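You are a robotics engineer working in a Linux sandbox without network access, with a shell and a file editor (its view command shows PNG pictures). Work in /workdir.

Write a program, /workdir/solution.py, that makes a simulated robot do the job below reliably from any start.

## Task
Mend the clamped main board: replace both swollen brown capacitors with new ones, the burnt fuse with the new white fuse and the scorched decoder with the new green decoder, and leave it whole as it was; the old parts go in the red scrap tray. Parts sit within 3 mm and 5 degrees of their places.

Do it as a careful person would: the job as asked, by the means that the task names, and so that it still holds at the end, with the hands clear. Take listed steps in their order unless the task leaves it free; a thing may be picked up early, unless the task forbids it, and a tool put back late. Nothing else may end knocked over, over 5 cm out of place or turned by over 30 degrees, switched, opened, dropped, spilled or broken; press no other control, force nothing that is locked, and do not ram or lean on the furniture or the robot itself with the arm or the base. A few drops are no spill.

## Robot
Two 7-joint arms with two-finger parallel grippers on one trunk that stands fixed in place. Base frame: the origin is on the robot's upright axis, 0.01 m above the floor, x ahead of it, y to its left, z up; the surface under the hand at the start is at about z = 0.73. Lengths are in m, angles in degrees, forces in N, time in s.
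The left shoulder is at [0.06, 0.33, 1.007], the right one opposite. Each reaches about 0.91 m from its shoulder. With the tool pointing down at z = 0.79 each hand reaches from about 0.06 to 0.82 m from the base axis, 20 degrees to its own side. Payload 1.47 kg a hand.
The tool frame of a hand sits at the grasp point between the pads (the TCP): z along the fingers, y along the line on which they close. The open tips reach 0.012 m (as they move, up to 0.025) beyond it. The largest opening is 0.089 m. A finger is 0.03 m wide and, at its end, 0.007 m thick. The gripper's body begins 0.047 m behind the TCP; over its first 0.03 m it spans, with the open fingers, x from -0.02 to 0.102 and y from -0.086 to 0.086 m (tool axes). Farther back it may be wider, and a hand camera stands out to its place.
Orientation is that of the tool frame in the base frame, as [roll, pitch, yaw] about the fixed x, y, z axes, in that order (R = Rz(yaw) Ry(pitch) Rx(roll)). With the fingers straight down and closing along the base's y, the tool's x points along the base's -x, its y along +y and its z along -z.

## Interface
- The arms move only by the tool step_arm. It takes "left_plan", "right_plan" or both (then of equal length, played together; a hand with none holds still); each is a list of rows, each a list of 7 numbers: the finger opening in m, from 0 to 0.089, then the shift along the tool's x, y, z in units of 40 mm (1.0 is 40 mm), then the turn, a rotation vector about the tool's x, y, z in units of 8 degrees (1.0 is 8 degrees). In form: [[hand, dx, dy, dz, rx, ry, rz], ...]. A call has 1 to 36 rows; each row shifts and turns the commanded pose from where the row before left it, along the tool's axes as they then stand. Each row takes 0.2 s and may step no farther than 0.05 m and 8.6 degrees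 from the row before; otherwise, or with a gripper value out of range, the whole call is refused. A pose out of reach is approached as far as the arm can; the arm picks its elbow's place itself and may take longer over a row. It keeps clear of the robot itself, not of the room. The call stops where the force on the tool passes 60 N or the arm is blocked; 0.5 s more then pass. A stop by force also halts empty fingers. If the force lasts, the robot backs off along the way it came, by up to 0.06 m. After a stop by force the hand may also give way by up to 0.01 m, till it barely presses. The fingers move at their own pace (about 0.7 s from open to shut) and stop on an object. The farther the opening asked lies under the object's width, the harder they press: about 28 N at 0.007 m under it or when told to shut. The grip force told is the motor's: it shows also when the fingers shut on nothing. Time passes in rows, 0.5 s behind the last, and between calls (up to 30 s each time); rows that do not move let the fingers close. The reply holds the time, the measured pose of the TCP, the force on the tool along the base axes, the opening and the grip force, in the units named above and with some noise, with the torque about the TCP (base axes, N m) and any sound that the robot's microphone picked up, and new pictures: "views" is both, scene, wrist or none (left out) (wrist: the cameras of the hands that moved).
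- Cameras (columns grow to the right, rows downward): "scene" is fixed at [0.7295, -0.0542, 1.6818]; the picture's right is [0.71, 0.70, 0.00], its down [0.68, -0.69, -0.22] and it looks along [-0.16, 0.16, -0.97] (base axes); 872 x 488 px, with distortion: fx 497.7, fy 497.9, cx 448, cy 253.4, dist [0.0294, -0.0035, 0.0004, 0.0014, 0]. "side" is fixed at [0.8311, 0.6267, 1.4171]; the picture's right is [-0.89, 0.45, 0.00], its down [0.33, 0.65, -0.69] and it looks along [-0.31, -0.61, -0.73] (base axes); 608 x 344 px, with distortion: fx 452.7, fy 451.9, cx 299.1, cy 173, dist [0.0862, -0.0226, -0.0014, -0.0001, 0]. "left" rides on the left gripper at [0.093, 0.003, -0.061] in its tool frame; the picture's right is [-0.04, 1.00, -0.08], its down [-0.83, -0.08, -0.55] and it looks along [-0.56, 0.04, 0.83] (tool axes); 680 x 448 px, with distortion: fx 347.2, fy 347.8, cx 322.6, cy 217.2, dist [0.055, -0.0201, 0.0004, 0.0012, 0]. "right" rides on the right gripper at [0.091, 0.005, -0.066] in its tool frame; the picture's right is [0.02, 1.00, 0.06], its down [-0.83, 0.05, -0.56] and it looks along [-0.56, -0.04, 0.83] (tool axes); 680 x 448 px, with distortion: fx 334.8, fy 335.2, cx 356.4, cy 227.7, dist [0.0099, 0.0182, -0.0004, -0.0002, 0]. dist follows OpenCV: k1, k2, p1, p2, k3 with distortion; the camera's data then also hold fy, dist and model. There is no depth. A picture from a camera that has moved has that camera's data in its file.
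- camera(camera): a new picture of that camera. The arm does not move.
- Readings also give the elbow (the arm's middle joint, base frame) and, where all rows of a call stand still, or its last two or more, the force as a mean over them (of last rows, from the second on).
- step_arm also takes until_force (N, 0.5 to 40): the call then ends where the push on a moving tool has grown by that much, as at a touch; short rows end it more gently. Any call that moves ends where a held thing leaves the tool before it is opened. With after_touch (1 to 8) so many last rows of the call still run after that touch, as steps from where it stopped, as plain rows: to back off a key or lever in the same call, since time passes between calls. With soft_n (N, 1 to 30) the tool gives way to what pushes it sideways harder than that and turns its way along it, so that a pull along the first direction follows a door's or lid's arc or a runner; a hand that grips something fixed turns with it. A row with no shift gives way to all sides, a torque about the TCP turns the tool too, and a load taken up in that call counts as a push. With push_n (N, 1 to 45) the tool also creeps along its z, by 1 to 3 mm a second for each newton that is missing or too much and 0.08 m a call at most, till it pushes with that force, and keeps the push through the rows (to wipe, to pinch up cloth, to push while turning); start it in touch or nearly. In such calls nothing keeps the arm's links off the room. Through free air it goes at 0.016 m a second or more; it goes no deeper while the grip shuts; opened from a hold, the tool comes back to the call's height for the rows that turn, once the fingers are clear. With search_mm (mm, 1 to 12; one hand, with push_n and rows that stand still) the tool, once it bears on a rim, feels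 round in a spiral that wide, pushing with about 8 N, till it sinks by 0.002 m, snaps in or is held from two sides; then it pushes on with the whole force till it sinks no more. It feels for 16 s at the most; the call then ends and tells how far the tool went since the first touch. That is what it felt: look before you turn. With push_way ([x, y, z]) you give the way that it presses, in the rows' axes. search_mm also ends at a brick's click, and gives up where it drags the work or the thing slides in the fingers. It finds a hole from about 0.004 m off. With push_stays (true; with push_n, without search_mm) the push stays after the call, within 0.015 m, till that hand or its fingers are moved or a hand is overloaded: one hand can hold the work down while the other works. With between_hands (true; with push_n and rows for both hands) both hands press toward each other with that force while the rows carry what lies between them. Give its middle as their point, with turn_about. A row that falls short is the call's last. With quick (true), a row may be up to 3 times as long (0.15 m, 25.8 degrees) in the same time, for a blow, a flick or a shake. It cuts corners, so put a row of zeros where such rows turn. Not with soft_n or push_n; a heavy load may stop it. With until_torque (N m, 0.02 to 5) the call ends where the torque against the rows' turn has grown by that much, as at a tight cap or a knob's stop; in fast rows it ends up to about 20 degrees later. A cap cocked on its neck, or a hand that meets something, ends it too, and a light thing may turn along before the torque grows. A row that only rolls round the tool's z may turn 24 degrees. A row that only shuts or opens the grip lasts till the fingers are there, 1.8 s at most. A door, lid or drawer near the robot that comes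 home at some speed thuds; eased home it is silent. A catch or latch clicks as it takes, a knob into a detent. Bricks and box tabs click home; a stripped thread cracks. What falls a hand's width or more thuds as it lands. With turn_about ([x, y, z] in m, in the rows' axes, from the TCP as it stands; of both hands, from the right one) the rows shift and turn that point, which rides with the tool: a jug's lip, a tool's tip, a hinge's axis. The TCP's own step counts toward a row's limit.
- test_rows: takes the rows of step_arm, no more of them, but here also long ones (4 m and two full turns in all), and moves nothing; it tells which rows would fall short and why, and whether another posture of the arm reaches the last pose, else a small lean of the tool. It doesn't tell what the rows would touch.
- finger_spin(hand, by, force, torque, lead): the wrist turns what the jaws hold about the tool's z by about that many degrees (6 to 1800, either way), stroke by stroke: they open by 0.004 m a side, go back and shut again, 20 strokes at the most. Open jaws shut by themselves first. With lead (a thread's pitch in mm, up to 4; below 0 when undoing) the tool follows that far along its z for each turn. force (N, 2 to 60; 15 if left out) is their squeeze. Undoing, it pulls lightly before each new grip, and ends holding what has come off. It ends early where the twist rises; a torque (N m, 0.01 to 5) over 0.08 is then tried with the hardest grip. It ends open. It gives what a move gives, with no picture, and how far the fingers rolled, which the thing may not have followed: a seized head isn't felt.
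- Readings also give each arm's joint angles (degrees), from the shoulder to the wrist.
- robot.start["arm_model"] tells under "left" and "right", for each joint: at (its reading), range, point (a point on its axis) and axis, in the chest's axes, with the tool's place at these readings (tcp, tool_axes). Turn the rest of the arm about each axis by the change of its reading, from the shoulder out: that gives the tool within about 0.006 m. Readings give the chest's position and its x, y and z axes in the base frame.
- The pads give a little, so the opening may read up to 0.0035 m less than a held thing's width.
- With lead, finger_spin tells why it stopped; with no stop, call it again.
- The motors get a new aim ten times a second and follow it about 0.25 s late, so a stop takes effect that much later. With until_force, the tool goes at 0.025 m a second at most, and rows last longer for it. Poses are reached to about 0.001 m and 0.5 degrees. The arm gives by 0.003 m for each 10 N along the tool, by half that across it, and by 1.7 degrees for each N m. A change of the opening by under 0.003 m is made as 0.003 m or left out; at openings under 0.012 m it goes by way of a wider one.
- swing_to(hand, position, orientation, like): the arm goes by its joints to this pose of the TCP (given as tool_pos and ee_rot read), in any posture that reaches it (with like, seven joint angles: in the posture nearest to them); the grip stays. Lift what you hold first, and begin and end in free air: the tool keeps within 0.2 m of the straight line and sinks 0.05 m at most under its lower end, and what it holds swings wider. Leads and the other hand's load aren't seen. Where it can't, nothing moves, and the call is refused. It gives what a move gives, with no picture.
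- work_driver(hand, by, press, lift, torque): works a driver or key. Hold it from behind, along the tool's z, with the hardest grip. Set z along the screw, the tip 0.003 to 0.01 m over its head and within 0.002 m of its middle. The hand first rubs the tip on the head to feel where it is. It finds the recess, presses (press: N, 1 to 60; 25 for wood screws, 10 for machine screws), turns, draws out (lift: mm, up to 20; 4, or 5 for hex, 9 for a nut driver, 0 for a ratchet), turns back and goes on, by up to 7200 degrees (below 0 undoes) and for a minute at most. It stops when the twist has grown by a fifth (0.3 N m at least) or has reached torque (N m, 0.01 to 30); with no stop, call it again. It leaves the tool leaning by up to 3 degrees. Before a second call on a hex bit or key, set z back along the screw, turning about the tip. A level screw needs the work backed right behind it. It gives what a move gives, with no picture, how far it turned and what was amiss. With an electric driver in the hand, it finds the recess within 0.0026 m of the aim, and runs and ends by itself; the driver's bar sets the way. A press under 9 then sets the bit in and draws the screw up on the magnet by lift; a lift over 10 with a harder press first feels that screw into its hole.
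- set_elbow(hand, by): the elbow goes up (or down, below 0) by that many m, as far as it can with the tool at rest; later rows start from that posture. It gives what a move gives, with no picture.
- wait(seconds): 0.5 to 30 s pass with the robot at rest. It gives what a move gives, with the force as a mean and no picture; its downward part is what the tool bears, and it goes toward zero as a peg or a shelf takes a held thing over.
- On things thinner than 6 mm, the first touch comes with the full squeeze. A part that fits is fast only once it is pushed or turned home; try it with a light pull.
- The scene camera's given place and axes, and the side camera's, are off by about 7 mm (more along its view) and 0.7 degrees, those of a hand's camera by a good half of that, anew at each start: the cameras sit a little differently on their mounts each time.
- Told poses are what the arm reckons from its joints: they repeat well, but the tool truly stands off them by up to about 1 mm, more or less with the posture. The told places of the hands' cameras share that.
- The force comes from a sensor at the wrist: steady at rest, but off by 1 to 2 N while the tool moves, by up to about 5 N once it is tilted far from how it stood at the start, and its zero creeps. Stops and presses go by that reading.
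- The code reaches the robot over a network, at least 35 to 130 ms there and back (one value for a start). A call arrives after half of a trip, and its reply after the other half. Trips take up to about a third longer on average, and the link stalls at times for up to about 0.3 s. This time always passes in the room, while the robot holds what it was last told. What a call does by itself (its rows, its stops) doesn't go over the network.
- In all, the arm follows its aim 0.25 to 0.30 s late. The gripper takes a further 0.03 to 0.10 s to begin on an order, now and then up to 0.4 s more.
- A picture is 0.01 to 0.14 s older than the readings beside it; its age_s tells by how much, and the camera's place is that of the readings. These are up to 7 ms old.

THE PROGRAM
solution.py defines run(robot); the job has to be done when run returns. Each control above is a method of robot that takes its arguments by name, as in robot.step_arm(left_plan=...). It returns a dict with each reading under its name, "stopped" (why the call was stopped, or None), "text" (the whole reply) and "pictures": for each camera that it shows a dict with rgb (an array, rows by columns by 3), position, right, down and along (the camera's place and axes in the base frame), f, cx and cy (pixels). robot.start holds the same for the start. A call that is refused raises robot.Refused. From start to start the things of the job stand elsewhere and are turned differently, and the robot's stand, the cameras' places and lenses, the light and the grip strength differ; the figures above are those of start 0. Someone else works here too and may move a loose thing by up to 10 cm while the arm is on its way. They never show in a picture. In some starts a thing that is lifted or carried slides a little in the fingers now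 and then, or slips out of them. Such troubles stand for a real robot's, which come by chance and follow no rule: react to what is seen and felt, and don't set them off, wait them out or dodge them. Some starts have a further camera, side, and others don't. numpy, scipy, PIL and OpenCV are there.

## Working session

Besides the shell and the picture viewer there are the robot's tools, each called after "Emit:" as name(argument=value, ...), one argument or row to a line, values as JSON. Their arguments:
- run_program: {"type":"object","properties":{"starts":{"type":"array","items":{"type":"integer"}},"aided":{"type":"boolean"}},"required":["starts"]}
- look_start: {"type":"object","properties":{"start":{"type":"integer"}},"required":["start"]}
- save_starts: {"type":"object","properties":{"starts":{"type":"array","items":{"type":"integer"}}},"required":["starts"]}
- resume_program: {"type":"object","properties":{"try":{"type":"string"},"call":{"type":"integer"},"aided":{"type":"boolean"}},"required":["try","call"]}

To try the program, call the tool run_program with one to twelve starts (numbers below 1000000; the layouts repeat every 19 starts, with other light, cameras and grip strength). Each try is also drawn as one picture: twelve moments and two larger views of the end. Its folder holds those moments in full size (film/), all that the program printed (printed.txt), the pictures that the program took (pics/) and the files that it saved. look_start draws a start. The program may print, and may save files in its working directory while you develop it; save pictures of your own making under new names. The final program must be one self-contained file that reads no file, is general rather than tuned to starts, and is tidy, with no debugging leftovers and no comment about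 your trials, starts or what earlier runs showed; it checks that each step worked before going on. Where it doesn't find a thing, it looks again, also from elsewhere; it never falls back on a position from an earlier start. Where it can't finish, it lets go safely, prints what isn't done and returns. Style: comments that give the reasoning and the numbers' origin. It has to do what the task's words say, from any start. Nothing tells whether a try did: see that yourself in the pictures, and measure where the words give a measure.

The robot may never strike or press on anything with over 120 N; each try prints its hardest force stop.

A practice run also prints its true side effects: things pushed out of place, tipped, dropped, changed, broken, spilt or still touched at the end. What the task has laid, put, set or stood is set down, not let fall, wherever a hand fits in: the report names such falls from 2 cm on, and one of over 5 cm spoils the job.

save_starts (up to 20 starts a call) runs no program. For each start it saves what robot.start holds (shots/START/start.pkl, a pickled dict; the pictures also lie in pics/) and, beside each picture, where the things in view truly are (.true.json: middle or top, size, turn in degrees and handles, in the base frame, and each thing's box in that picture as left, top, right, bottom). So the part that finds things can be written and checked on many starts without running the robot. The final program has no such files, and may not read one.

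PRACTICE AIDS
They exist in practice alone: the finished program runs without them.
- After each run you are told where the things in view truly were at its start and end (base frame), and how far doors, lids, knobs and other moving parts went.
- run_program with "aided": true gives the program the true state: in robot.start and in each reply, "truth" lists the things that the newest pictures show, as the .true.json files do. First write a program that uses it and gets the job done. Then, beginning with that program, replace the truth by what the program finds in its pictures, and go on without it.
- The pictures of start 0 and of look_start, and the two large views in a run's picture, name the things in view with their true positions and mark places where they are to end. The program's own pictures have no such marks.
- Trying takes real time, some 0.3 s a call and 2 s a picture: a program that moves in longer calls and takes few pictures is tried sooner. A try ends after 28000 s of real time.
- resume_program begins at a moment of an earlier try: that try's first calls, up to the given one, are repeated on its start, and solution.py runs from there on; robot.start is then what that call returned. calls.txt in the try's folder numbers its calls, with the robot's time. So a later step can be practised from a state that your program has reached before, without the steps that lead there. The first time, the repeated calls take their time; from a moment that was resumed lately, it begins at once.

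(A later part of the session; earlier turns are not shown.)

```bash
cd /workdir; cat src/b2_parts.py src/b3_bench.py; cat lg ev sec build.sh
```

```text
# ---------------------------------------------------------------- the parts
# All things of the job share one scale k, which is measured on the board. The sizes here are in mm
# at k = 1, read off close-up pictures. A part's frame lies at its body's middle and is parallel to
# the board's when the part is seated.

class Grip:
    """A hand's pose on a part, the part's width between the pads, and a cost: lower is better."""

    def __init__(self, t, width, cost):
        self.t, self.width, self.cost = t, width, cost
        self.around = []        # boxes that the open fingers have to pass

    def on(self, t):
        return Grip(t @ self.t, self.width, self.cost)

    def clear(self, boxes, play):
        """Whether the hand is free, both shut on the part and open by that much more."""
        return hand_clear(self.t, self.width + play, self.around + boxes) and hand_clear(self.t, self.width, boxes)


class Kind:
    """A kind of part."""

    PRONG_LENGTH = 5.1
    lying = pose()          # turns it onto its side, with its longest extent along x
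    prongs = ()             # pins or tabs as (x, size along x, size along y); they key it to its socket
    round = False           # whether it may roll about its long axis
    yaw_step, tilts = 180, (0, -10, 10, -20, 20, -30, 30)      # of a hand that holds it at its seat

    def __init__(self, name, tone):
        self.name, self.tone = name, tone
        self.size = np.ptp(self.body, axis=0)
        self.footprint = np.abs(self.lying[:3, :3] @ self.size)
        self.solid = np.vstack([self.body] + [np.array([x * MM, 0, -self.size[2] / 2 - self.PRONG_LENGTH * MM])
                                              for x, _, _ in self.prongs])

    def box(self, t, k):
        return Box(t, -k * (self.size / 2 + bool(self.prongs) * self.PRONG_LENGTH * MM * Z), k * self.size / 2)

    def outlines(self, view, place, k, behind=()):
        return [Outline(view, self.body * k, self.tone, place, 0.8, behind)]

    def marks(self, view, place, t, k):
        """More outlines for a part near pose t, once it is known which way round it is: its prongs."""
        bottom, body = -self.size[2] / 2 / MM, Box(t, -k * self.size / 2, k * self.size / 2)
        return [Outline(view, k * block((x - size_x / 2, -size_y / 2, bottom - self.PRONG_LENGTH),
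                                        (x + size_x / 2, size_y / 2, bottom)), white, place, 1, [body])
                for x, size_x, size_y in self.prongs]

    def roll(self, view, t, k):
        """The turn about its own axis that its outline leaves open; none if it is not round."""
        return pose()

    def refine(self, views, t, k, behind, spread, reaches=(5, 3, 2)):
        """The pose near t that fits the views best, and its support."""
        outlines = [outline for view in views for outline in self.outlines(view, lambda x: moved(t, x), k, behind)]
        x, support = fit(outlines, spread, reaches)
        return moved(t, x), support

    def spot(self, rgb, seen, points, k, count):
        """Likely poses of such parts in a level map, as (score, pose); 1 is a clear find."""
        likeness = ramp(self.tone(rgb), 0.25, 0.55) * seen
        patches = ndimage.label(likeness > 0.5)[0]
        areas = np.bincount(patches.ravel()) * np.linalg.norm(points[0, 1, :2] - points[0, 0, :2]) ** 2
        likeness *= (patches == 0) | (areas[patches] < 4 * np.prod(self.footprint[:2] * k))      # not the cloth
        return [(score / 0.6, t @ self.lying)
                for score, t in best_rectangles(likeness, points, self.footprint[:2] * k, count=count)]

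    def seat_grips(self, k):
        """The ways to hold the part by its top as it goes in or out, in the part's frame."""
        for depth, tilt, yaw in itertools.product(self.depths, self.tilts, range(0, 360, self.yaw_step)):
            attitude = pointing_down(yaw, tilt)
            width = k * np.ptp(self.body @ attitude[:3, 1])
            yield Grip(placed(attitude, tip(width) * Z, (k * self.size[2] / 2 - depth * MM) * Z), width,
                       abs(tilt) / 25 + (self.depths[0] - depth) / 4)

    def flatness(self, t):
        """1 for a part that lies on its side, 0 for one that stands on end or on edge."""
        length, _, thickness = (t @ inverse(self.lying))[2, :3]
        return np.sqrt(max(1 - length ** 2, 0)) if self.round else abs(thickness)

    def rest_frame(self, t):
        """For a loose part: z upward as far as its shape allows, and x along its longer side."""
        axes = list((t @ inverse(self.lying))[:3, :3].T)
        if self.round and self.flatness(t) > 0.7:
            up = Z - axes[0] * axes[0][2]
        else:
            up = axes.pop(np.abs(axes)[:, 2].argmax())
        return frame(up * up[2], np.cross(up * up[2], axes[0]), t[:3, 3])

    def extent(self, t, k):
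        """The box round a loose part, prongs included."""
        corners = apply(inverse(self.rest_frame(t)) @ t, self.solid * k)
        return Box(self.rest_frame(t), corners.min(0), corners.max(0))

    def loose_grip(self, box, yaw, tilt=0, roll=0, slide=0.0, raised=0.0, skew=0):
        """A grip on a loose part with that extent. The middle of the tips, or with a tilt their lower
        corner, lies `slide` from its middle toward the camera, and `reach` less `raised` below it."""
        across, width = pointing_down(yaw + skew, 0, roll), 2 * box.half[1 - yaw // 90 % 2]
        hand = placed(across @ turn(Y, tilt), lowest_point(width, tilt), apply(across, [slide, 0, self.reach * MM - raised]))
        return Grip(box.t @ hand, width, (abs(tilt) + abs(roll) + 3 * abs(skew)) / 40 + (abs(slide) + 3 * raised) / 0.02)

    def any_grips(self, t, k, skews=(0,)):
        """All ways to lift a loose part; its prongs, or a fuse's ends, give the poorest hold. Pads
        that close askew turn the part to suit them, as long as it fits between them when open."""
        box = self.extent(t, k)
        for yaw, skew, tilt, raised in itertools.product((0, 90, 180, 270), skews, (0, -20, -10, 10, 20, 40), (0, 0.5, 0.8)):
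            farthest = max(box.half[yaw // 90 % 2] - 6 * MM + (0 if tilt else FINGER_HALF_WIDTH - MM), 0)
            rolls = (0, -15, 15, -30, 30) if self.round and self.flatness(t) > 0.7 and not yaw % 180 else (0,)
            for roll, slide in itertools.product(rolls, np.unique(np.linspace(-farthest, farthest, 5))):
                grip = self.loose_grip(box, yaw, tilt, roll, slide, raised * self.reach * MM, skew)
                grip.cost += 1.5 * (abs(grip.t[:3, 1] @ t[:3, 2 if self.prongs else 0]) > 0.7)
                if self.flatness(t) < 0.7:
                    grip.cost -= 8 * max(self.flatness(hand @ inverse(grip.t) @ t) for hand in leans(grip.t))
                grip.around = [box] if skew else []
                yield grip

    def ready_grips(self, t, k):
        """The grips on a loose part from which it can be fitted. A part with prongs is held by the
        11 mm next to them, prongs to the camera, which leaves its top to the other hand."""
        box = self.extent(t, k)
        yaw = 90 * round(heading(-t[:3, 2] @ box.t[:3, :3]) / 90)
        slide = k * (self.size[2] - self.PRONG_LENGTH * MM) / 2 - 10.5 * MM + FINGER_HALF_WIDTH
        return [self.loose_grip(box, yaw, 0, roll, slide) for roll in ((0, -15, 15) if self.round else (0,))]


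class Capacitor(Kind):
    body = np.vstack([drum(7.6, -11.4, 11.4), drum(8.25, -10.75, 10.75)])
    lying, round, prongs = turn(Y, 90), True, ((-3.8, 1, 3), (3.8, 3, 1))
    yaw_step, depths, reach, entry = 30, (14.5, 12), 7, 2.9
    TOP = 11.6      # the level of its bare metal top, which is 13 mm across

    def marks(self, view, place, t, k):
        """The glossy sleeve mirrors the fingers beside it, but the top's edge is always sharp."""
        facing = unit(apply(inverse(t), view.t[:3, 3]))[2] > 0.3
        return [Outline(view, drum(6.5, self.TOP, self.TOP) * k, white, place)] * int(facing)

    def roll(self, view, t, k):
        """The least turn that lays its axes on the cross that is scored in its top."""
        angles = np.arange(-45, 315, 0.5)
        spokes = np.array([(r * np.cos(a), r * np.sin(a), self.TOP) for r in np.linspace(2, 4.5, 6)
                           for a in np.radians(angles)])
        middles = grid(pose(), 1.2, 1.2, 0.3).reshape(-1, 1, 3)
        rgb = view.colours(view.project(apply(t, (middles + spokes) * k * MM)))
        darkness = dark(rgb).reshape(len(middles), -1, 180).mean(1)       # the four arms are summed
        lines = -ndimage.gaussian_filter1d(darkness, 14, order=2, mode="wrap")
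        return turn(Z, angles[lines.max(0).argmax()])


class Decoder(Kind):
    body, lying, prongs = block((-15, -3, -8.4), (15, 3, 8.4)), turn(X, 90), ((-4.3, 13.6, 1.2), (9, 5.2, 1.2))
    depths, reach, entry = (12, 9), 2.6, 2.2
    dot = drum(1.13, 8.4, 8.4) - 12 * MM * X

    def marks(self, view, place, t, k):
        """The white dot on its top, and that top's edges, fix its pitch."""
        marks = super().marks(view, place, t, k)
        if unit(apply(inverse(t), view.t[:3, 3]))[2] > 0.3:
            marks += [Outline(view, self.dot * k, white, place),
                      Outline(view, block((-15, -3, 8.4), (15, 3, 8.4)) * k, self.tone, place, 1)]
        return marks


class Cover(Kind):
    body = block((-22.75, -15.9, -13.35), (22.75, 15.9, 13.35))
    yaw_step, depths, reach, entry = 90, (18,), 8, 2.3

    def flatness(self, t):
        """Only the right way up will do."""
        return (1 + t[2, 2]) / 2


class Fuse(Kind):
    body, round, reach, entry = apply(turn(Y, 90), drum(2.25, -12, 12)), True, 2.0, 3.3
    barrel = apply(turn(Y, 90), drum(2.3, -7, 7))

    def outlines(self, view, place, k, behind=()):
        """The barrel has a colour of its own; the end caps mirror their surroundings."""
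        return [Outline(view, self.barrel * k, self.tone, place, 0.3, behind),
                Outline(view, self.body * k, self.tone, place, 1, behind)]

    def spot(self, rgb, seen, points, k, count):
        """It may differ little from the table, but nothing else there is a short thin bar."""
        found = best_rectangles(self.tone(rgb) - 0.7 * red(rgb), points, self.footprint[:2] * k, ridge_score,
                                ndimage.binary_erosion(seen, iterations=3), count)
        return [(score / 0.15, t) for score, t in found]

    def ready_grips(self, t, k):
        """The clips are closer together than a finger is wide, so only a finger's corner fits."""
        return [self.loose_grip(self.extent(t, k), yaw, 40) for yaw in (0, 180)]

    def seat_grips(self, k):
        return self.ready_grips(pose(), k)


CAPACITOR, OLD_CAPACITOR = Capacitor("new capacitor", blue), Capacitor("swollen capacitor", dark)
DECODER, OLD_DECODER = Decoder("new decoder", green), Decoder("scorched decoder", dark)
FUSE, OLD_FUSE = Fuse("new fuse", white), Fuse("burnt fuse", dark)
COVER = Cover("shield cover", white)
NEW_PARTS = (CAPACITOR, DECODER, FUSE)


def measure_loose(kind, views, guess, k, behind):
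    """A loose part's pose and its support. A stripe or a neighbour may have misled the first guess,
    or the part may stand on end or lean on something, so while it fits badly, such poses are tried,
    and then edges are sought farther off."""
    fits, flat = [], kind.rest_frame(guess)
    turns = [(turn(Z, yaw), 0) for yaw in (0, 25, -25, 90)] + [(pose(), aside) for aside in (3, -3)]
    turns += [(turn(Z, yaw) @ turn(axis, angle), 0) for angle in (90, 25, -25) for yaw in (0, 90)
              for axis in ((Y,) if kind.round else (X, Y))]
    for farther, (turned, aside) in itertools.product(((), (20, 14)), turns):
        lift = np.ptp(apply(turned @ kind.lying, kind.body)[:, 2]) - kind.footprint[2]
        start = flat @ shift((0, aside * MM, k * lift / 2)) @ turned @ kind.lying
        fits.append(kind.refine(views, start, k, behind, (4, 4, 3, 5, 5, 10), (*farther, 8, 5, 3, 2, 2)))
        if fits[-1][1] > 0.75:
            break
    return max(fits, key=lambda found: found[1])


def keying_evidence(kind, view, t, k):
    """How well a picture shows the prongs, and a capacitor's stripe and top, where pose t puts them."""
    eye, bottom, evidence = apply(inverse(t), view.t[:3, 3]), -kind.size[2] / 2 / MM, 0
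    across = unit(np.cross(Z, eye))
    pixel = np.linalg.norm(eye) / view.lens[0, 0] / k / MM

    def colours(points, behind=()):
        points = apply(t, np.asarray(points) * k * MM)
        return view.colours(view.project(points)), view.sees(points, behind)

    body = [Box(t, -k * kind.size / 2, k * kind.size / 2)]
    for x, size_x, size_y in kind.prongs:       # each prong has two long edges
        half = (abs(across[0]) * size_x + abs(across[1]) * size_y) / 2
        line = np.linspace((x, 0, bottom - 1.5), (x, 0, bottom - 4.5), 6)
        for side in (-across, across):
            (inner, outer), seen = colours([line + side * max(half - 1.5 * pixel, 0),
                                            line + side * (half + 1.5 * pixel)], body)
            contrast = seen.all(0) @ np.log((inner + 15) / (outer + 15)) / len(line)
            evidence += min(np.sqrt(np.mean(contrast ** 2)), 0.8)
    if kind is DECODER and unit(eye)[2] > 0.3:      # the dot is brighter than the top's other end
        (dot, plain), seen = colours([kind.dot / MM * [side, 1, 1] for side in (1, -1)])
        evidence += seen.all() * np.clip(np.median(white(dot) - white(plain)), -0.8, 0.8)
    if kind is CAPACITOR:
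        # The pale stripe lies on the -x side and is 45 degrees wide. Unlike glare, it has sharp borders.
        for side in (-1, 1):
            outs = np.array([turn(Z, 180 + side * angle)[:3, 0] for angle in np.linspace(16.5, 28.5, 5)])
            lines = np.array([outs * 8.25 + z * Z for z in range(-9, 8, 2)])
            (inner, outer), seen = colours([lines - side * across * 1.2 * pixel, lines + side * across * 1.2 * pixel])
            seen = seen.all((0, 2))
            step = np.max(seen @ np.log((inner[..., 0] + 15) / (outer[..., 0] + 15))) / max(seen.sum(), 1)
            facing = outs[2] @ unit(eye * [1, 1, 0])
            evidence += ramp(facing, 0.3, 0.55) * ramp(seen.sum(), 0, 4) * (2 * ramp(step, 0.1, 0.4) - 1)
        ring = drum(1, 0, 0)[:36] / MM
        rgb, seen = colours([ring * 8.25 + z * Z for z in range(-9, 10, 3)])
        seen &= ring @ unit(eye * [1, 1, 0]) > 0.35
        end, end_seen = colours(ring * 4 + kind.TOP * np.sign(eye[2]) * Z)
        if abs(eye[2]) > 0.25 * np.linalg.norm(eye) and seen.any() and end_seen.any():
            # In red light the metal top is brighter than the blue sleeve; the underside is not.
            metal = np.log((np.median(end[end_seen, 0]) + 15) / (np.percentile(rgb[seen, 0], 30) + 15))
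            evidence += np.sign(eye[2]) * (ramp(metal, 0, 0.5) - 0.5)
    return evidence


def key_turn(kind, sightings, k, step=10):
    """The turn of a part within its own outline that the sightings (view, pose) bear out best."""
    turns = (turn(X, end) @ turn(Z, roll) for end in (0, 180) for roll in range(0, 360, step if kind.round else 180))
    return max(turns, key=lambda turned: sum(keying_evidence(kind, view, t @ turned, k) for view, t in sightings))


# ---------------------------------------------------------------- the bench

class Seat:
    """A place on the board: the kinds that come out of it and go into it, and their middle in mm."""

    def __init__(self, old, new, place):
        self.old, self.new, self.place = old, new, np.array(place) * MM
        self.holds = old


class Bench:
    """What is known of the things on the table. The board's frame lies in the middle of its top,
    with x toward the shield cover; the mat's likewise, with x toward the tray."""

    PLATE = block((-76, -45.8, -0.5), (76, 45.8, 0))
    TRAY_FLOOR, MAT_TOP, TABLE_TOP = -16.8, -19.2, -25.35
    CLAMP = (((-80, -50, MAT_TOP), (80, 50, -12)), ((-76, -46, -12), (76, 46, 0)))
    FITTINGS = (((-21, 10, 0), (-7, 24, 2.5)), ((32, -44, 0), (68, -25, 11)),                     # chip, jacks
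                ((-15.5, -34.2, 0), (-9.3, -25.8, 11)), ((5.3, -34.2, 0), (11.5, -25.8, 11)),     # fuse clips
                ((-58, -26, 0), (-42, -17, 5.5)), ((-58, 18, 0), (-42, 27, 5.5)),                 # sockets
                ((21, 10, 0), (52, 17, 5.5)))
    MAT = ((-250, -79.5, TABLE_TOP - MAT_TOP), (250, 79.5, 0))
    HOLDERS = (((-187.5, 36, 0), (-172.5, 44, 8.4)), ((-141.5, 36, 0), (-126.5, 44, 8.4)),        # pink, fixed to the mat
               ((-193.2, -21, 0), (-188.8, -9, 8.4)), ((-175.2, -21, 0), (-170.8, -9, 8.4)),
               ((-142.5, -22.2, 0), (-114.5, -15.8, 8.4)))
    TRAY = np.array([51.5, 43.5, 22]) * MM     # half its length and width, and its height

    def __init__(self):
        # Until the survey, only the height counts: the table is at about 0.73 and the clamp 3 cm high.
        self.board, self.k = shift((0.6, 0, 0.77)), 1.28
        self.capacitors = [Seat(OLD_CAPACITOR, CAPACITOR, (-50.3, y, 16.9)) for y in (22.8, -21.3)]
        self.fuse = Seat(OLD_FUSE, FUSE, (-2.2, -29.1, 7.4))
        self.decoder = Seat(OLD_DECODER, DECODER, (36.1, 13.65, 13.9))
        self.cover = Seat(COVER, COVER, (36.1, 13.65, 13.65))
        self.seats = [*self.capacitors, self.fuse, self.decoder, self.cover]
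        self.mat = self.tray = self.tray_size = self.board_print = self.cover_print = None
        self.loose = []      # (kind, pose) of the parts that were last seen lying about

    def level(self, height):
        return self.board[2, 3] + height * self.k * MM

    def boxes(self, t, corners):
        return [Box(t, *np.multiply(pair, self.k * MM)) for pair in corners]

    def seated(self, seat):
        return self.board @ shift(seat.place * self.k)

    def on_board(self, but=()):
        return self.boxes(self.board, self.FITTINGS) + [seat.holds.box(self.seated(seat), self.k)
                                                        for seat in self.seats if seat.holds and seat not in but]

    def tray_walls(self):
        x, y, z = self.tray_size
        return [Box(self.tray, (s * x, s * y, 0), corner) for s in (-1, 1)
                for corner in ((s * (x - 4 * MM), -s * y, z), (-s * x, s * (y - 4 * MM), z))]

    def fixtures(self, but=()):
        """All that stands on the mat."""
        boxes = self.boxes(self.board, self.CLAMP) + self.on_board(but)
        return boxes if self.mat is None else boxes + self.boxes(self.mat, self.HOLDERS) + self.tray_walls()

    def obstacles(self, margin=0.0, but=()):
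        """All that a hand must keep off, widened by the margin, but for some seats' parts."""
        boxes = [Box(shift(self.level(self.TABLE_TOP) * Z), (-2, -2, -1), (2, 2, 0))] + self.fixtures(but)
        if self.mat is not None:
            boxes += self.boxes(self.mat, [self.MAT])
        boxes += [kind.extent(t, self.k) for kind, t in self.loose]
        return [box.widened(margin) for box in boxes]

    def has_room(self, box):
        """Whether a box stays out of the mat and what stands on it, as far as their places are known."""
        points = box.surface(0.005)
        return all(other.distance(points).min() > -1.5 * MM for other in self.fixtures() + self.boxes(self.mat, [self.MAT]))

    def off_mat(self, points):
        return beyond(self.mat, np.multiply(self.MAT[1][:2], self.k * MM), points)

    def over_board(self, points, margin=0.0):
        return beyond(self.board, self.PLATE.max(0)[:2] * self.k, points) < margin

    def in_tray(self, points):
        return beyond(self.tray, self.tray_size[:2], points) < -4 * MM

    def onto_ground(self, points):
        height = np.select([self.over_board(points), self.in_tray(points), self.off_mat(points) < 0],
                           [0, self.TRAY_FLOOR, self.MAT_TOP], self.TABLE_TOP)
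        return points * [1, 1, 0] + np.multiply.outer(self.level(height), Z)

    def laid_flat(self, kind, t):
        """The pose of a part that lies flat on the ground under pose t."""
        middle = self.onto_ground(t[:3, 3]) + kind.footprint[2] * self.k / 2 * Z
        return pose(turn(Z, heading(kind.rest_frame(t)[:3, 0])), middle) @ kind.lying

    def bare(self, view, points):
        """Which points of the ground are in sight, and which of them show mere mat or table."""
        around = self.onto_ground(grid(self.mat, 0.35, 0.2, 0.01))
        samples, usable = view.ground(around, self.fixtures())
        rgb, seen = view.ground(points, self.fixtures())
        return seen, seen & (resembles(rgb, samples[usable & (self.off_mat(around) < 0)])
                             | resembles(rgb, samples[usable & (self.off_mat(around) > 0)]))

    def spot_loose(self, view, middle, half, step):
        """The likely new parts in a square of the ground, as (score, kind, pose). A part has bare
        ground round it, unlike a fold of cloth, and what is taken for one part is not used again."""
        ground = self.onto_ground(grid(shift(middle), half, half, step))
        seen, bare = (cv2.blur(np.float32(mask), (int(0.08 / step),) * 2) for mask in self.bare(view, ground))
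        taken = [box.widened(1.5 * MM) for box in self.fixtures()] + [Box(self.tray, self.tray_size * [-1, -1, 0], self.tray_size)]
        taken += [kind.box(t, self.k).widened(5 * MM) for kind, t in self.loose if kind is COVER]
        found = []
        for kind, count in ((CAPACITOR, 3), (DECODER, 1), (FUSE, 2)):
            points = ground + kind.footprint[2] * self.k / 2 * Z
            rgb, free = view.ground(points, taken)
            for score, t in kind.spot(rgb, free, points, self.k, count):
                at = np.linalg.norm(points - t[:3, 3], axis=-1).argmin()
                if score > 0.4 and bare.flat[at] > 0.5 * seen.flat[at]:
                    found.append((score, kind, t))
                    taken.append(Box(t, -self.k * kind.size * [0.55, 0.55, 0.85], self.k * kind.size * [0.55, 0.55, 0.85]))
        return found

    def spot_fallen(self, kind, view, earlier, earlier_board):
        """Likely poses of a part that has fallen since an earlier picture from the same place. This
        needs no colour of its own, so it also serves for old parts, and on the board or in the tray."""
        ground = self.onto_ground(grid(shift(self.board[:3, 3]), 0.3, 0.5, 0.0012))
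        points = ground + kind.footprint[2] * self.k / 2 * Z
        crept = np.where(self.over_board(points)[..., None], apply(earlier_board @ inverse(self.board), points), points)
        emptied = [seat.old.box(self.seated(seat), self.k) for seat in self.seats if seat.old is kind and not seat.holds]
        (now, seen), (then, seen_then) = view.ground(points, self.on_board() + emptied), earlier.ground(crept)
        now, then = np.log(now + 20), np.log(then + 20)
        now -= np.median(now - then, (0, 1))
        near = np.ones((3, 3))      # the camera comes back to within a pixel
        change = np.maximum(now - cv2.dilate(then, near), cv2.erode(then, near) - now).max(-1)
        found = best_rectangles(ramp(change, 0.06, 0.2) * (seen & seen_then), points, kind.footprint[:2] * self.k, count=3)
        return [t @ kind.lying for score, t in found if score > 0.2]
#!/bin/bash
# lg RUN FROM TO [all]
f=$(ls -d /workdir/runs/$1*|head -1)/log.txt
grep -n "" $f | sed -n "$2,$3p" | sed 's/stopped in row \([0-9]*\) ([a-z]* hand)://; s/  */ /g; s/\.0\([] ]\)/\1/g; s/-0\([] ]\)/0\1/g; s/new //g' | if [ -n "$4" ]; then cat; else grep -E "#|TOUCH|snap|pop|thud|search|left the" | grep -v -E "spot_loose|fit find_tray|fit register|plan_pull|>> pick_up"; fi | cut -c1-${W:-150}
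# ev RUN FROM TO : events only
sed -n "$2,$3{=;p}" runs/$1/log.txt | paste -d: - - | grep -E "^[0-9]+:#|camera|TOUCH|thud" | grep -vE "settle|fit (measure_loose|register|measure_held)|choose_grip|register|let_go" | sed 's/# *//; s/\.0\b//g; s/shield //; s/new //' | cut -c1-${W:-150}
#!/bin/bash
# sec RUN NAME NTH [lines] : compact section of the log after the NTH '>> NAME'
f=$(ls -d /workdir/runs/$1*|head -1)/log.txt
a=$(grep -n ">> $2" $f | sed -n "$3p" | cut -d: -f1)
n=${4:-$(tail -n +$((a+1)) $f | grep -n -m1 ">>" | cut -d: -f1)}
/workdir/lg $1 $a $((a+${n:-30}-1)) a | grep -v -E "fit register|TEXT" | sed -E 's/^[0-9]+:([0-9]+) [0-9.]+ (st )?/\1 /; s/ w [0-9.]+ ?/ /'
cd /workdir; if [ "$1" = final ]; then cat src/*.py > solution.py; else cat src/*.py dev/log.py > solution.py; echo "DROP=${1:-0}; MAXFAIL=18 if DROP else 10" >> solution.py; fi; python -c "import ast;ast.parse(open('solution.py').read())"; python -m pyflakes solution.py 2>/dev/null | head
```

```bash
cd /workdir; ls runs | tail -10; cat dev/log.py; for s in 105 106; do d=$(ls -d runs/026*$s*); echo $d; grep -n ">> \|Trouble" $d/log.txt | head -70 | cut -c1-150; done
```

```text
024_start3
025_start3
026_start100
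026_start101
026_start102
026_start103
026_start104
026_start105
026_start106
026_start107


import pickle, time as _time, traceback as _tb
class Logged:
    def __init__(s,robot):
        s.r=robot; s.start=robot.start; s.Refused=robot.Refused; s.n=0; s.f=open('log.txt','w'); s.t0=_time.time(); s.rec=[]; s.truth={}
    def slim(s,r):
        r=dict(r); r['pictures']={c:dict(p,rgb=None) for c,p in (r.get('pictures') or {}).items()}; return r
    def state(s):
        j=s.job; b=j.bench; nm=lambda k:k and k.name
        return dict(arms=[dict(at=a.at,aim=a.aim,width=a.width,grip=a.grip,joints=a.joints,load=nm(a.load),held=a.held,level=getattr(a,'level',None),eye_correction=a.eye_correction) for a in j.arms],
            bench=dict(board=b.board.copy(),k=b.k,mat=b.mat,tray=b.tray,tray_size=b.tray_size),loose=[(nm(e[0]),*e[1:]) for e in b.loose],holds=[nm(x.holds) for x in b.seats])
    def note(s,*a): print('#',*a,file=s.f); s.f.flush()
    def __getattr__(s,name):
        def call(**k):
            try: r=getattr(s.r,name)(**k)
            except s.Refused as e: s.note('REFUSED',name,e); s.note(k); raise
            s.n+=1
            if name=='camera': s.rec.append((s.n,s.state()))
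            h=k.get('hand') or ('left' if 'left_plan' in k else 'right')
            if 'time' in r and h+'_tool_pos' in r:
                o=' '.join('%s=%s'%(a[:6],b) for a,b in k.items() if a not in('left_plan','right_plan','position','orientation','like','hand','push_way'))
                st=(r['stopped'] or '').replace('the force on the tool changed by as much as was asked','TOUCH').split('; the commanded')[0]
                print(s.n,r['time'],name[:2],h[0].upper(),len(k.get(h+'_plan',[])),o,np.array(r[h+'_tool_pos'])*1000,'F',np.array(r[h+'_force']),'w',round(r[h+'_grip_width']*1000,1),*([np.int32(r[h+'_joint angles'])] if name=='swing_to' else []),st,r.get('heard') or '',file=s.f)
                if 'approached' in r['text']: s.note('SHORT',r['text'].split('arm can:')[1].split('\n')[0][:200],np.int32(r[h+'_joint angles']))
            else: print(s.n,name,k.get('camera') or r['text'],file=s.f)
            s.f.flush(); s.last=r
            return r
        return call
def _show(v):
    if isinstance(v,np.ndarray) and v.shape==(4,4): return 'T(%s %s)'%(v[:3,3]*1000,Rotation.from_matrix(v[:3,:3]).as_euler('xyz',degrees=True).round())
    if isinstance(v,np.ndarray): return str(v*(1000 if v.shape==(3,) else 1)) if v.size<13 else '.'
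    if isinstance(v,(tuple,list)): return '('+' '.join(_show(a) for a in v)+')' if len(v)<9 else '.'
    if isinstance(v,(float,np.floating)): return '%.3g'%v
    if isinstance(v,Grip): return 'Grip(%s %.1f c%.1f)'%(_show(v.t),v.width*1000,v.cost)
    if isinstance(v,Seat): return 'seat:'+v.new.name.split()[-1]
    return getattr(v,'name',None) or (str(v) if isinstance(v,(int,bool,str,np.bool_,type(None))) else '.')
_run=run
def run(robot):
    import warnings; warnings.simplefilter('ignore')
    np.set_printoptions(precision=1,suppress=True,linewidth=220,formatter={'float':lambda v:'%.1f'%v,'int':str})
    if 'STATE' in globals():
        for n in('left','right'): robot.start['pictures'][n]=robot.camera(camera=n)['pictures'][n]
        robot.start.update({k:v for k,v in robot.wait(seconds=.5).items() if k!='pictures'}); robot.start['arm_model']=STATE[0]
    L=Logged(robot); G=globals()
    def wrap(f,name,args=True):
        def g(*a,**k):
            t0=_time.process_time()
            if name in('remove','uncover','fit_new','scrap','set_aside','hand_over','inspect','set_in','press_home','let_go','pick_up','survey','drag'): L.note('>>',name,_show(a[1:]))
            try: r=f(*a,**k)
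            except Failed as e:
                if not hasattr(e,'told'): e.told=1; L.note('FAILED in',name,e); L.fails=L.__dict__.get('fails',0)+1
                if L.fails>MAXFAIL: raise RuntimeError('too many failures')
                raise
            if name=='fit': L.note('  fit',[f.name for f in _tb.extract_stack(limit=3)[:2] if f.name not in('refine','g')][-1],r[0],'%.2f'%r[1])
            elif name in('measure_offered',): L.note(name,_show(a[1].held))
            elif name=='sight': L.note(name,'held',_show(a[1].held),'off',_show(inverse(a[0].bench.seated(a[2]))@a[1].at@a[1].held))
            elif name in('register','calibrate','survey'): L.note(name,_show(a[0].bench.board),'%.4f'%a[0].bench.k,*([_show(a[0].bench.mat),_show(a[0].bench.tray)] if name=='survey' else []))
            elif r is not None or name=='examine': L.note(name,'->',_show(r),'%.1fs'%(_time.process_time()-t0))
            return r
        return g
    G['fit']=wrap(G['fit'],'fit')
    for c,names in((Repair,'remove uncover fit_new scrap set_aside hand_over inspect set_in press_home let_go pick_up survey calibrate register examine examine_cover plan_pull put_down choose_grip measure_offered sight drag'),(Bench,'spot_loose spot_fallen')):
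        for n in names.split():
            if hasattr(c,n): setattr(c,n,wrap(getattr(c,n),n))
    _i=Repair.__init__
    def init(self,r): _i(self,r); L.job=self
    Repair.__init__=init
    _s=Arm.settle
    def settle(self,t,*a,**k): _s(self,t,*a,**k); L.note('settle',(self.at[:3,3]-t[:3,3])*1000,turn_between(t,self.at))
    Arm.settle=settle
    _p=Arm.press
    def press(self,f):
        if f>=27: L.note('lag',(self.aim-self.at)[:3,3]*1000)
        _p(self,f)
    Arm.press=press
    if DROP:
        rng=np.random.default_rng(int(abs(robot.start['left_tool_pos'][0])*1e4)+DROP); left={}; _w=Arm.swing
        def swing(self,target,joints,halvings=3):
            k=self.load
            if k:
                left[k]=left.get(k,rng.integers(1,4 if k in(CAPACITOR,DECODER) else 3 if k is not FUSE else 2))-1
                if left[k]==0:
                    q=self.joints+(joints-self.joints)*rng.uniform(.05,.9); _w(self,self.forward(q)[0],q); self.load=None; self.grip=min(self.width+.012,OPEN)
                    L.note('DROP',k.name,_show(self.at))
                    self.move(shift(unit(target[:3,3]-self.aim[:3,3])*[.04,.04,0])@self.aim@nudge([0,0,0,*rng.normal(0,10,3)]),step=.012,loaded=True)
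                    self.set_grip(0); self.load=k; self.move(self.aim)
            _w(self,target,joints,halvings)
        Arm.swing=swing
    try: _run(L)
    except Exception: L.note(_tb.format_exc()); print(_tb.format_exc()[-400:])
    finally:
        L.note('END real %.0f s cpu %.0f'%(_time.time()-L.t0,_time.process_time()))
        with open('rec.pkl','wb') as f: pickle.dump((L.slim(robot.start),dict(L.rec),[p and np.float16(p.image) for p in(L.job.bench.board_print,L.job.bench.cover_print)]),f)
runs/026_start105
1:# >> survey ()
64:# >> remove (seat:capacitor)
95:# >> scrap (right)
117:# >> remove (seat:capacitor)
150:# >> scrap (right)
172:# >> fit_new (seat:capacitor)
184:# >> pick_up (new capacitor T([801.7 2.7 749.8] [90.0 0.0 -2.0]) left Grip(T([797.9 6.1 770.8] [180.0 -40.0 -2.0]) 36.0 c2.5) 0.014)
195:# >> set_aside (left 0.05 .)
220:# >> pick_up (new capacitor T([484.6 47.5 749.8] [90.0 10.0 18.0]) right Grip(T([478.8 65.8 767.4] [180.0 0.0 108.0]) 21.3 c1.5) 0.014)
234:# >> hand_over (right seat:capacitor)
275:# >> set_in (left seat:capacitor)
317:# >> fit_new (seat:capacitor)
330:# >> pick_up (new capacitor T([729.6 163.0 757.8] [90.0 -80.0 175.0]) left Grip(T([728.0 143.3 777.6] [-180.0 -10.0 -95.0]) 21.3 c0.5) 0.014)
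342:# >> set_aside (left 0.05 .)
367:# >> pick_up (new capacitor T([479.2 49.3 749.8] [90.0 -80.0 -163.0]) left Grip(T([484.9 31.0 767.4] [180.0 0.0 -73.0]) 21.3 c1.6) 0.014)
380:# >> hand_over (left seat:capacitor)
405:# >> set_in (right seat:capacitor)
447:# >> remove (seat:fuse)
475:# >> let_go ()
482:# >> remove (seat:fuse)
489:# >> let_go ()
491:# >> remove (seat:fuse)
498:# >> let_go ()
500:# >> remove (seat:fuse)
507:# >> let_go ()
509:# >> remove (seat:fuse)
550:# >> pick_up (burnt fuse T([609.3 -444.9 742.1] [0.0 0.0 93.0]) right Grip(T([609.3 -444.9 764.4] [180.0 -0.0 -87.0]) 5.8 c0.0) 0.014)
563:# >> let_go ()
571:# >> fit_new (seat:fuse)
584:# >> pick_up (new fuse T([778.5 304.5 750.0] [-0.0 0.0 101.0]) left Grip(T([777.7 308.5 776.3] [180.0 -40.0 -79.0]) 5.8 c2.4) 0.014)
598:# >> set_in (left seat:fuse)
657:# >> uncover (seat:cover)
692:# >> set_aside (right -0.17)
710:# >> remove (seat:decoder)
742:# >> scrap (right)
764:# >> fit_new (seat:decoder)
777:# >> pick_up (new decoder T([632.8 236.3 751.0] [90.0 0.0 62.0]) left Grip(T([619.3 243.5 772.0] [-180.0 -0.0 152.0]) 38.7 c1.6) 0.014)
790:# >> hand_over (left seat:decoder)
816:# >> set_in (right seat:decoder)
876:# >> fit_new (seat:cover)
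882:# >> pick_up (shield cover T([489.3 -170.3 756.4] [0.0 -0.0 -29.0]) right Grip(T([489.3 -170.3 776.3] [180.0 -0.0 61.0]) 58.7 c0.8) 0.014)
893:# >> set_in (right seat:cover)
954:# >> let_go ()
runs/026_start106
1:# >> survey ()
65:# >> remove (seat:capacitor)
108:# >> let_go ()
118:# >> remove (seat:capacitor)
157:# >> scrap (right)
177:# >> remove (seat:capacitor)
219:# >> scrap (right)
241:# >> fit_new (seat:capacitor)
254:# >> pick_up (new capacitor T([734.0 71.2 758.8] [-90.0 -70.0 139.0]) left Grip(T([739.9 78.0 780.1] [180.0 -20.0 49.0]) 21.2 c0.5) 0.014)
268:# >> set_aside (left 0.05 .)
293:# >> pick_up (new capacitor T([453.1 55.7 750.9] [90.0 10.0 -81.0]) right Grip(T([472.0 58.7 768.5] [180.0 -0.0 9.0]) 21.2 c1.2) 0.014)
306:# >> hand_over (right seat:capacitor)
329:# >> set_in (left seat:capacitor)
388:# >> press_home (left seat:capacitor)
422:# >> fit_new (seat:capacitor)
435:# >> pick_up (new capacitor T([712.4 204.9 758.8] [179.0 -90.0 -81.0]) left Grip(T([711.9 208.1 776.4] [-180.0 0.0 -82.0]) 21.2 c0.0) 0.014)
447:# >> set_aside (left 0.05 .)
472:# >> pick_up (new capacitor T([461.4 51.7 746.3] [176.0 -81.0 -57.0]) left Grip(T([461.4 51.6 767.6] [180.0 9.0 -61.0]) 21.2 c0.5) 0.014)
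487:# >> set_aside (left 0.05 .)
512:# >> pick_up (new capacitor T([459.4 51.3 750.9] [-90.0 10.0 -152.0]) right Grip(T([450.2 68.1 768.5] [180.0 -0.0 118.0]) 21.2 c0.8) 0.014)
527:# >> hand_over (right seat:capacitor)
549:# >> set_in (left seat:capacitor)
604:# >> press_home (left seat:capacitor)
637:# >> remove (seat:fuse)
665:# >> let_go ()
671:# >> remove (seat:fuse)
678:# >> let_go ()
680:# >> remove (seat:fuse)
687:# >> let_go ()
689:# >> remove (seat:fuse)
696:# >> let_go ()
698:# >> remove (seat:fuse)
705:# >> let_go ()
711:# >> fit_new (seat:fuse)
724:# >> pick_up (new fuse T([632.7 348.0 751.1] [0.0 0.0 126.0]) left Grip(T([630.3 351.3 777.3] [180.0 -40.0 -54.0]) 5.8 c2.4) 0.014)
739:# >> set_in (left seat:fuse)
790:# >> uncover (seat:cover)
828:# >> set_aside (left 0.17)
847:# >> remove (seat:decoder)
879:# >> scrap (right)
901:# >> fit_new (seat:decoder)
913:# >> pick_up (new decoder T([537.2 34.2 748.2] [94.0 4.0 137.0]) right Grip(T([539.6 39.2 772.4] [176.0 -6.0 47.0]) 38.5 c0.6) 0.014)
929:# >> set_aside (right -0.05 .)
952:# >> pick_up (new decoder T([478.5 -47.6 744.2] [90.0 -0.0 136.0]) left Grip(T([467.9 -58.6 765.2] [180.0 -0.0 -134.0]) 38.5 c1.7) 0.014)
964:# >> hand_over (left seat:decoder)
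986:# >> set_in (right seat:decoder)
1049:# >> fit_new (seat:cover)
1056:# >> pick_up (shield cover T([470.4 131.1 757.5] [-0.0 -0.0 -84.0]) left Grip(T([470.4 131.1 777.4] [180.0 0.0 6.0]) 58.4 c0.8) 0.014)
1067:# >> set_in (left seat:cover)
1108:# >> let_go ()
```

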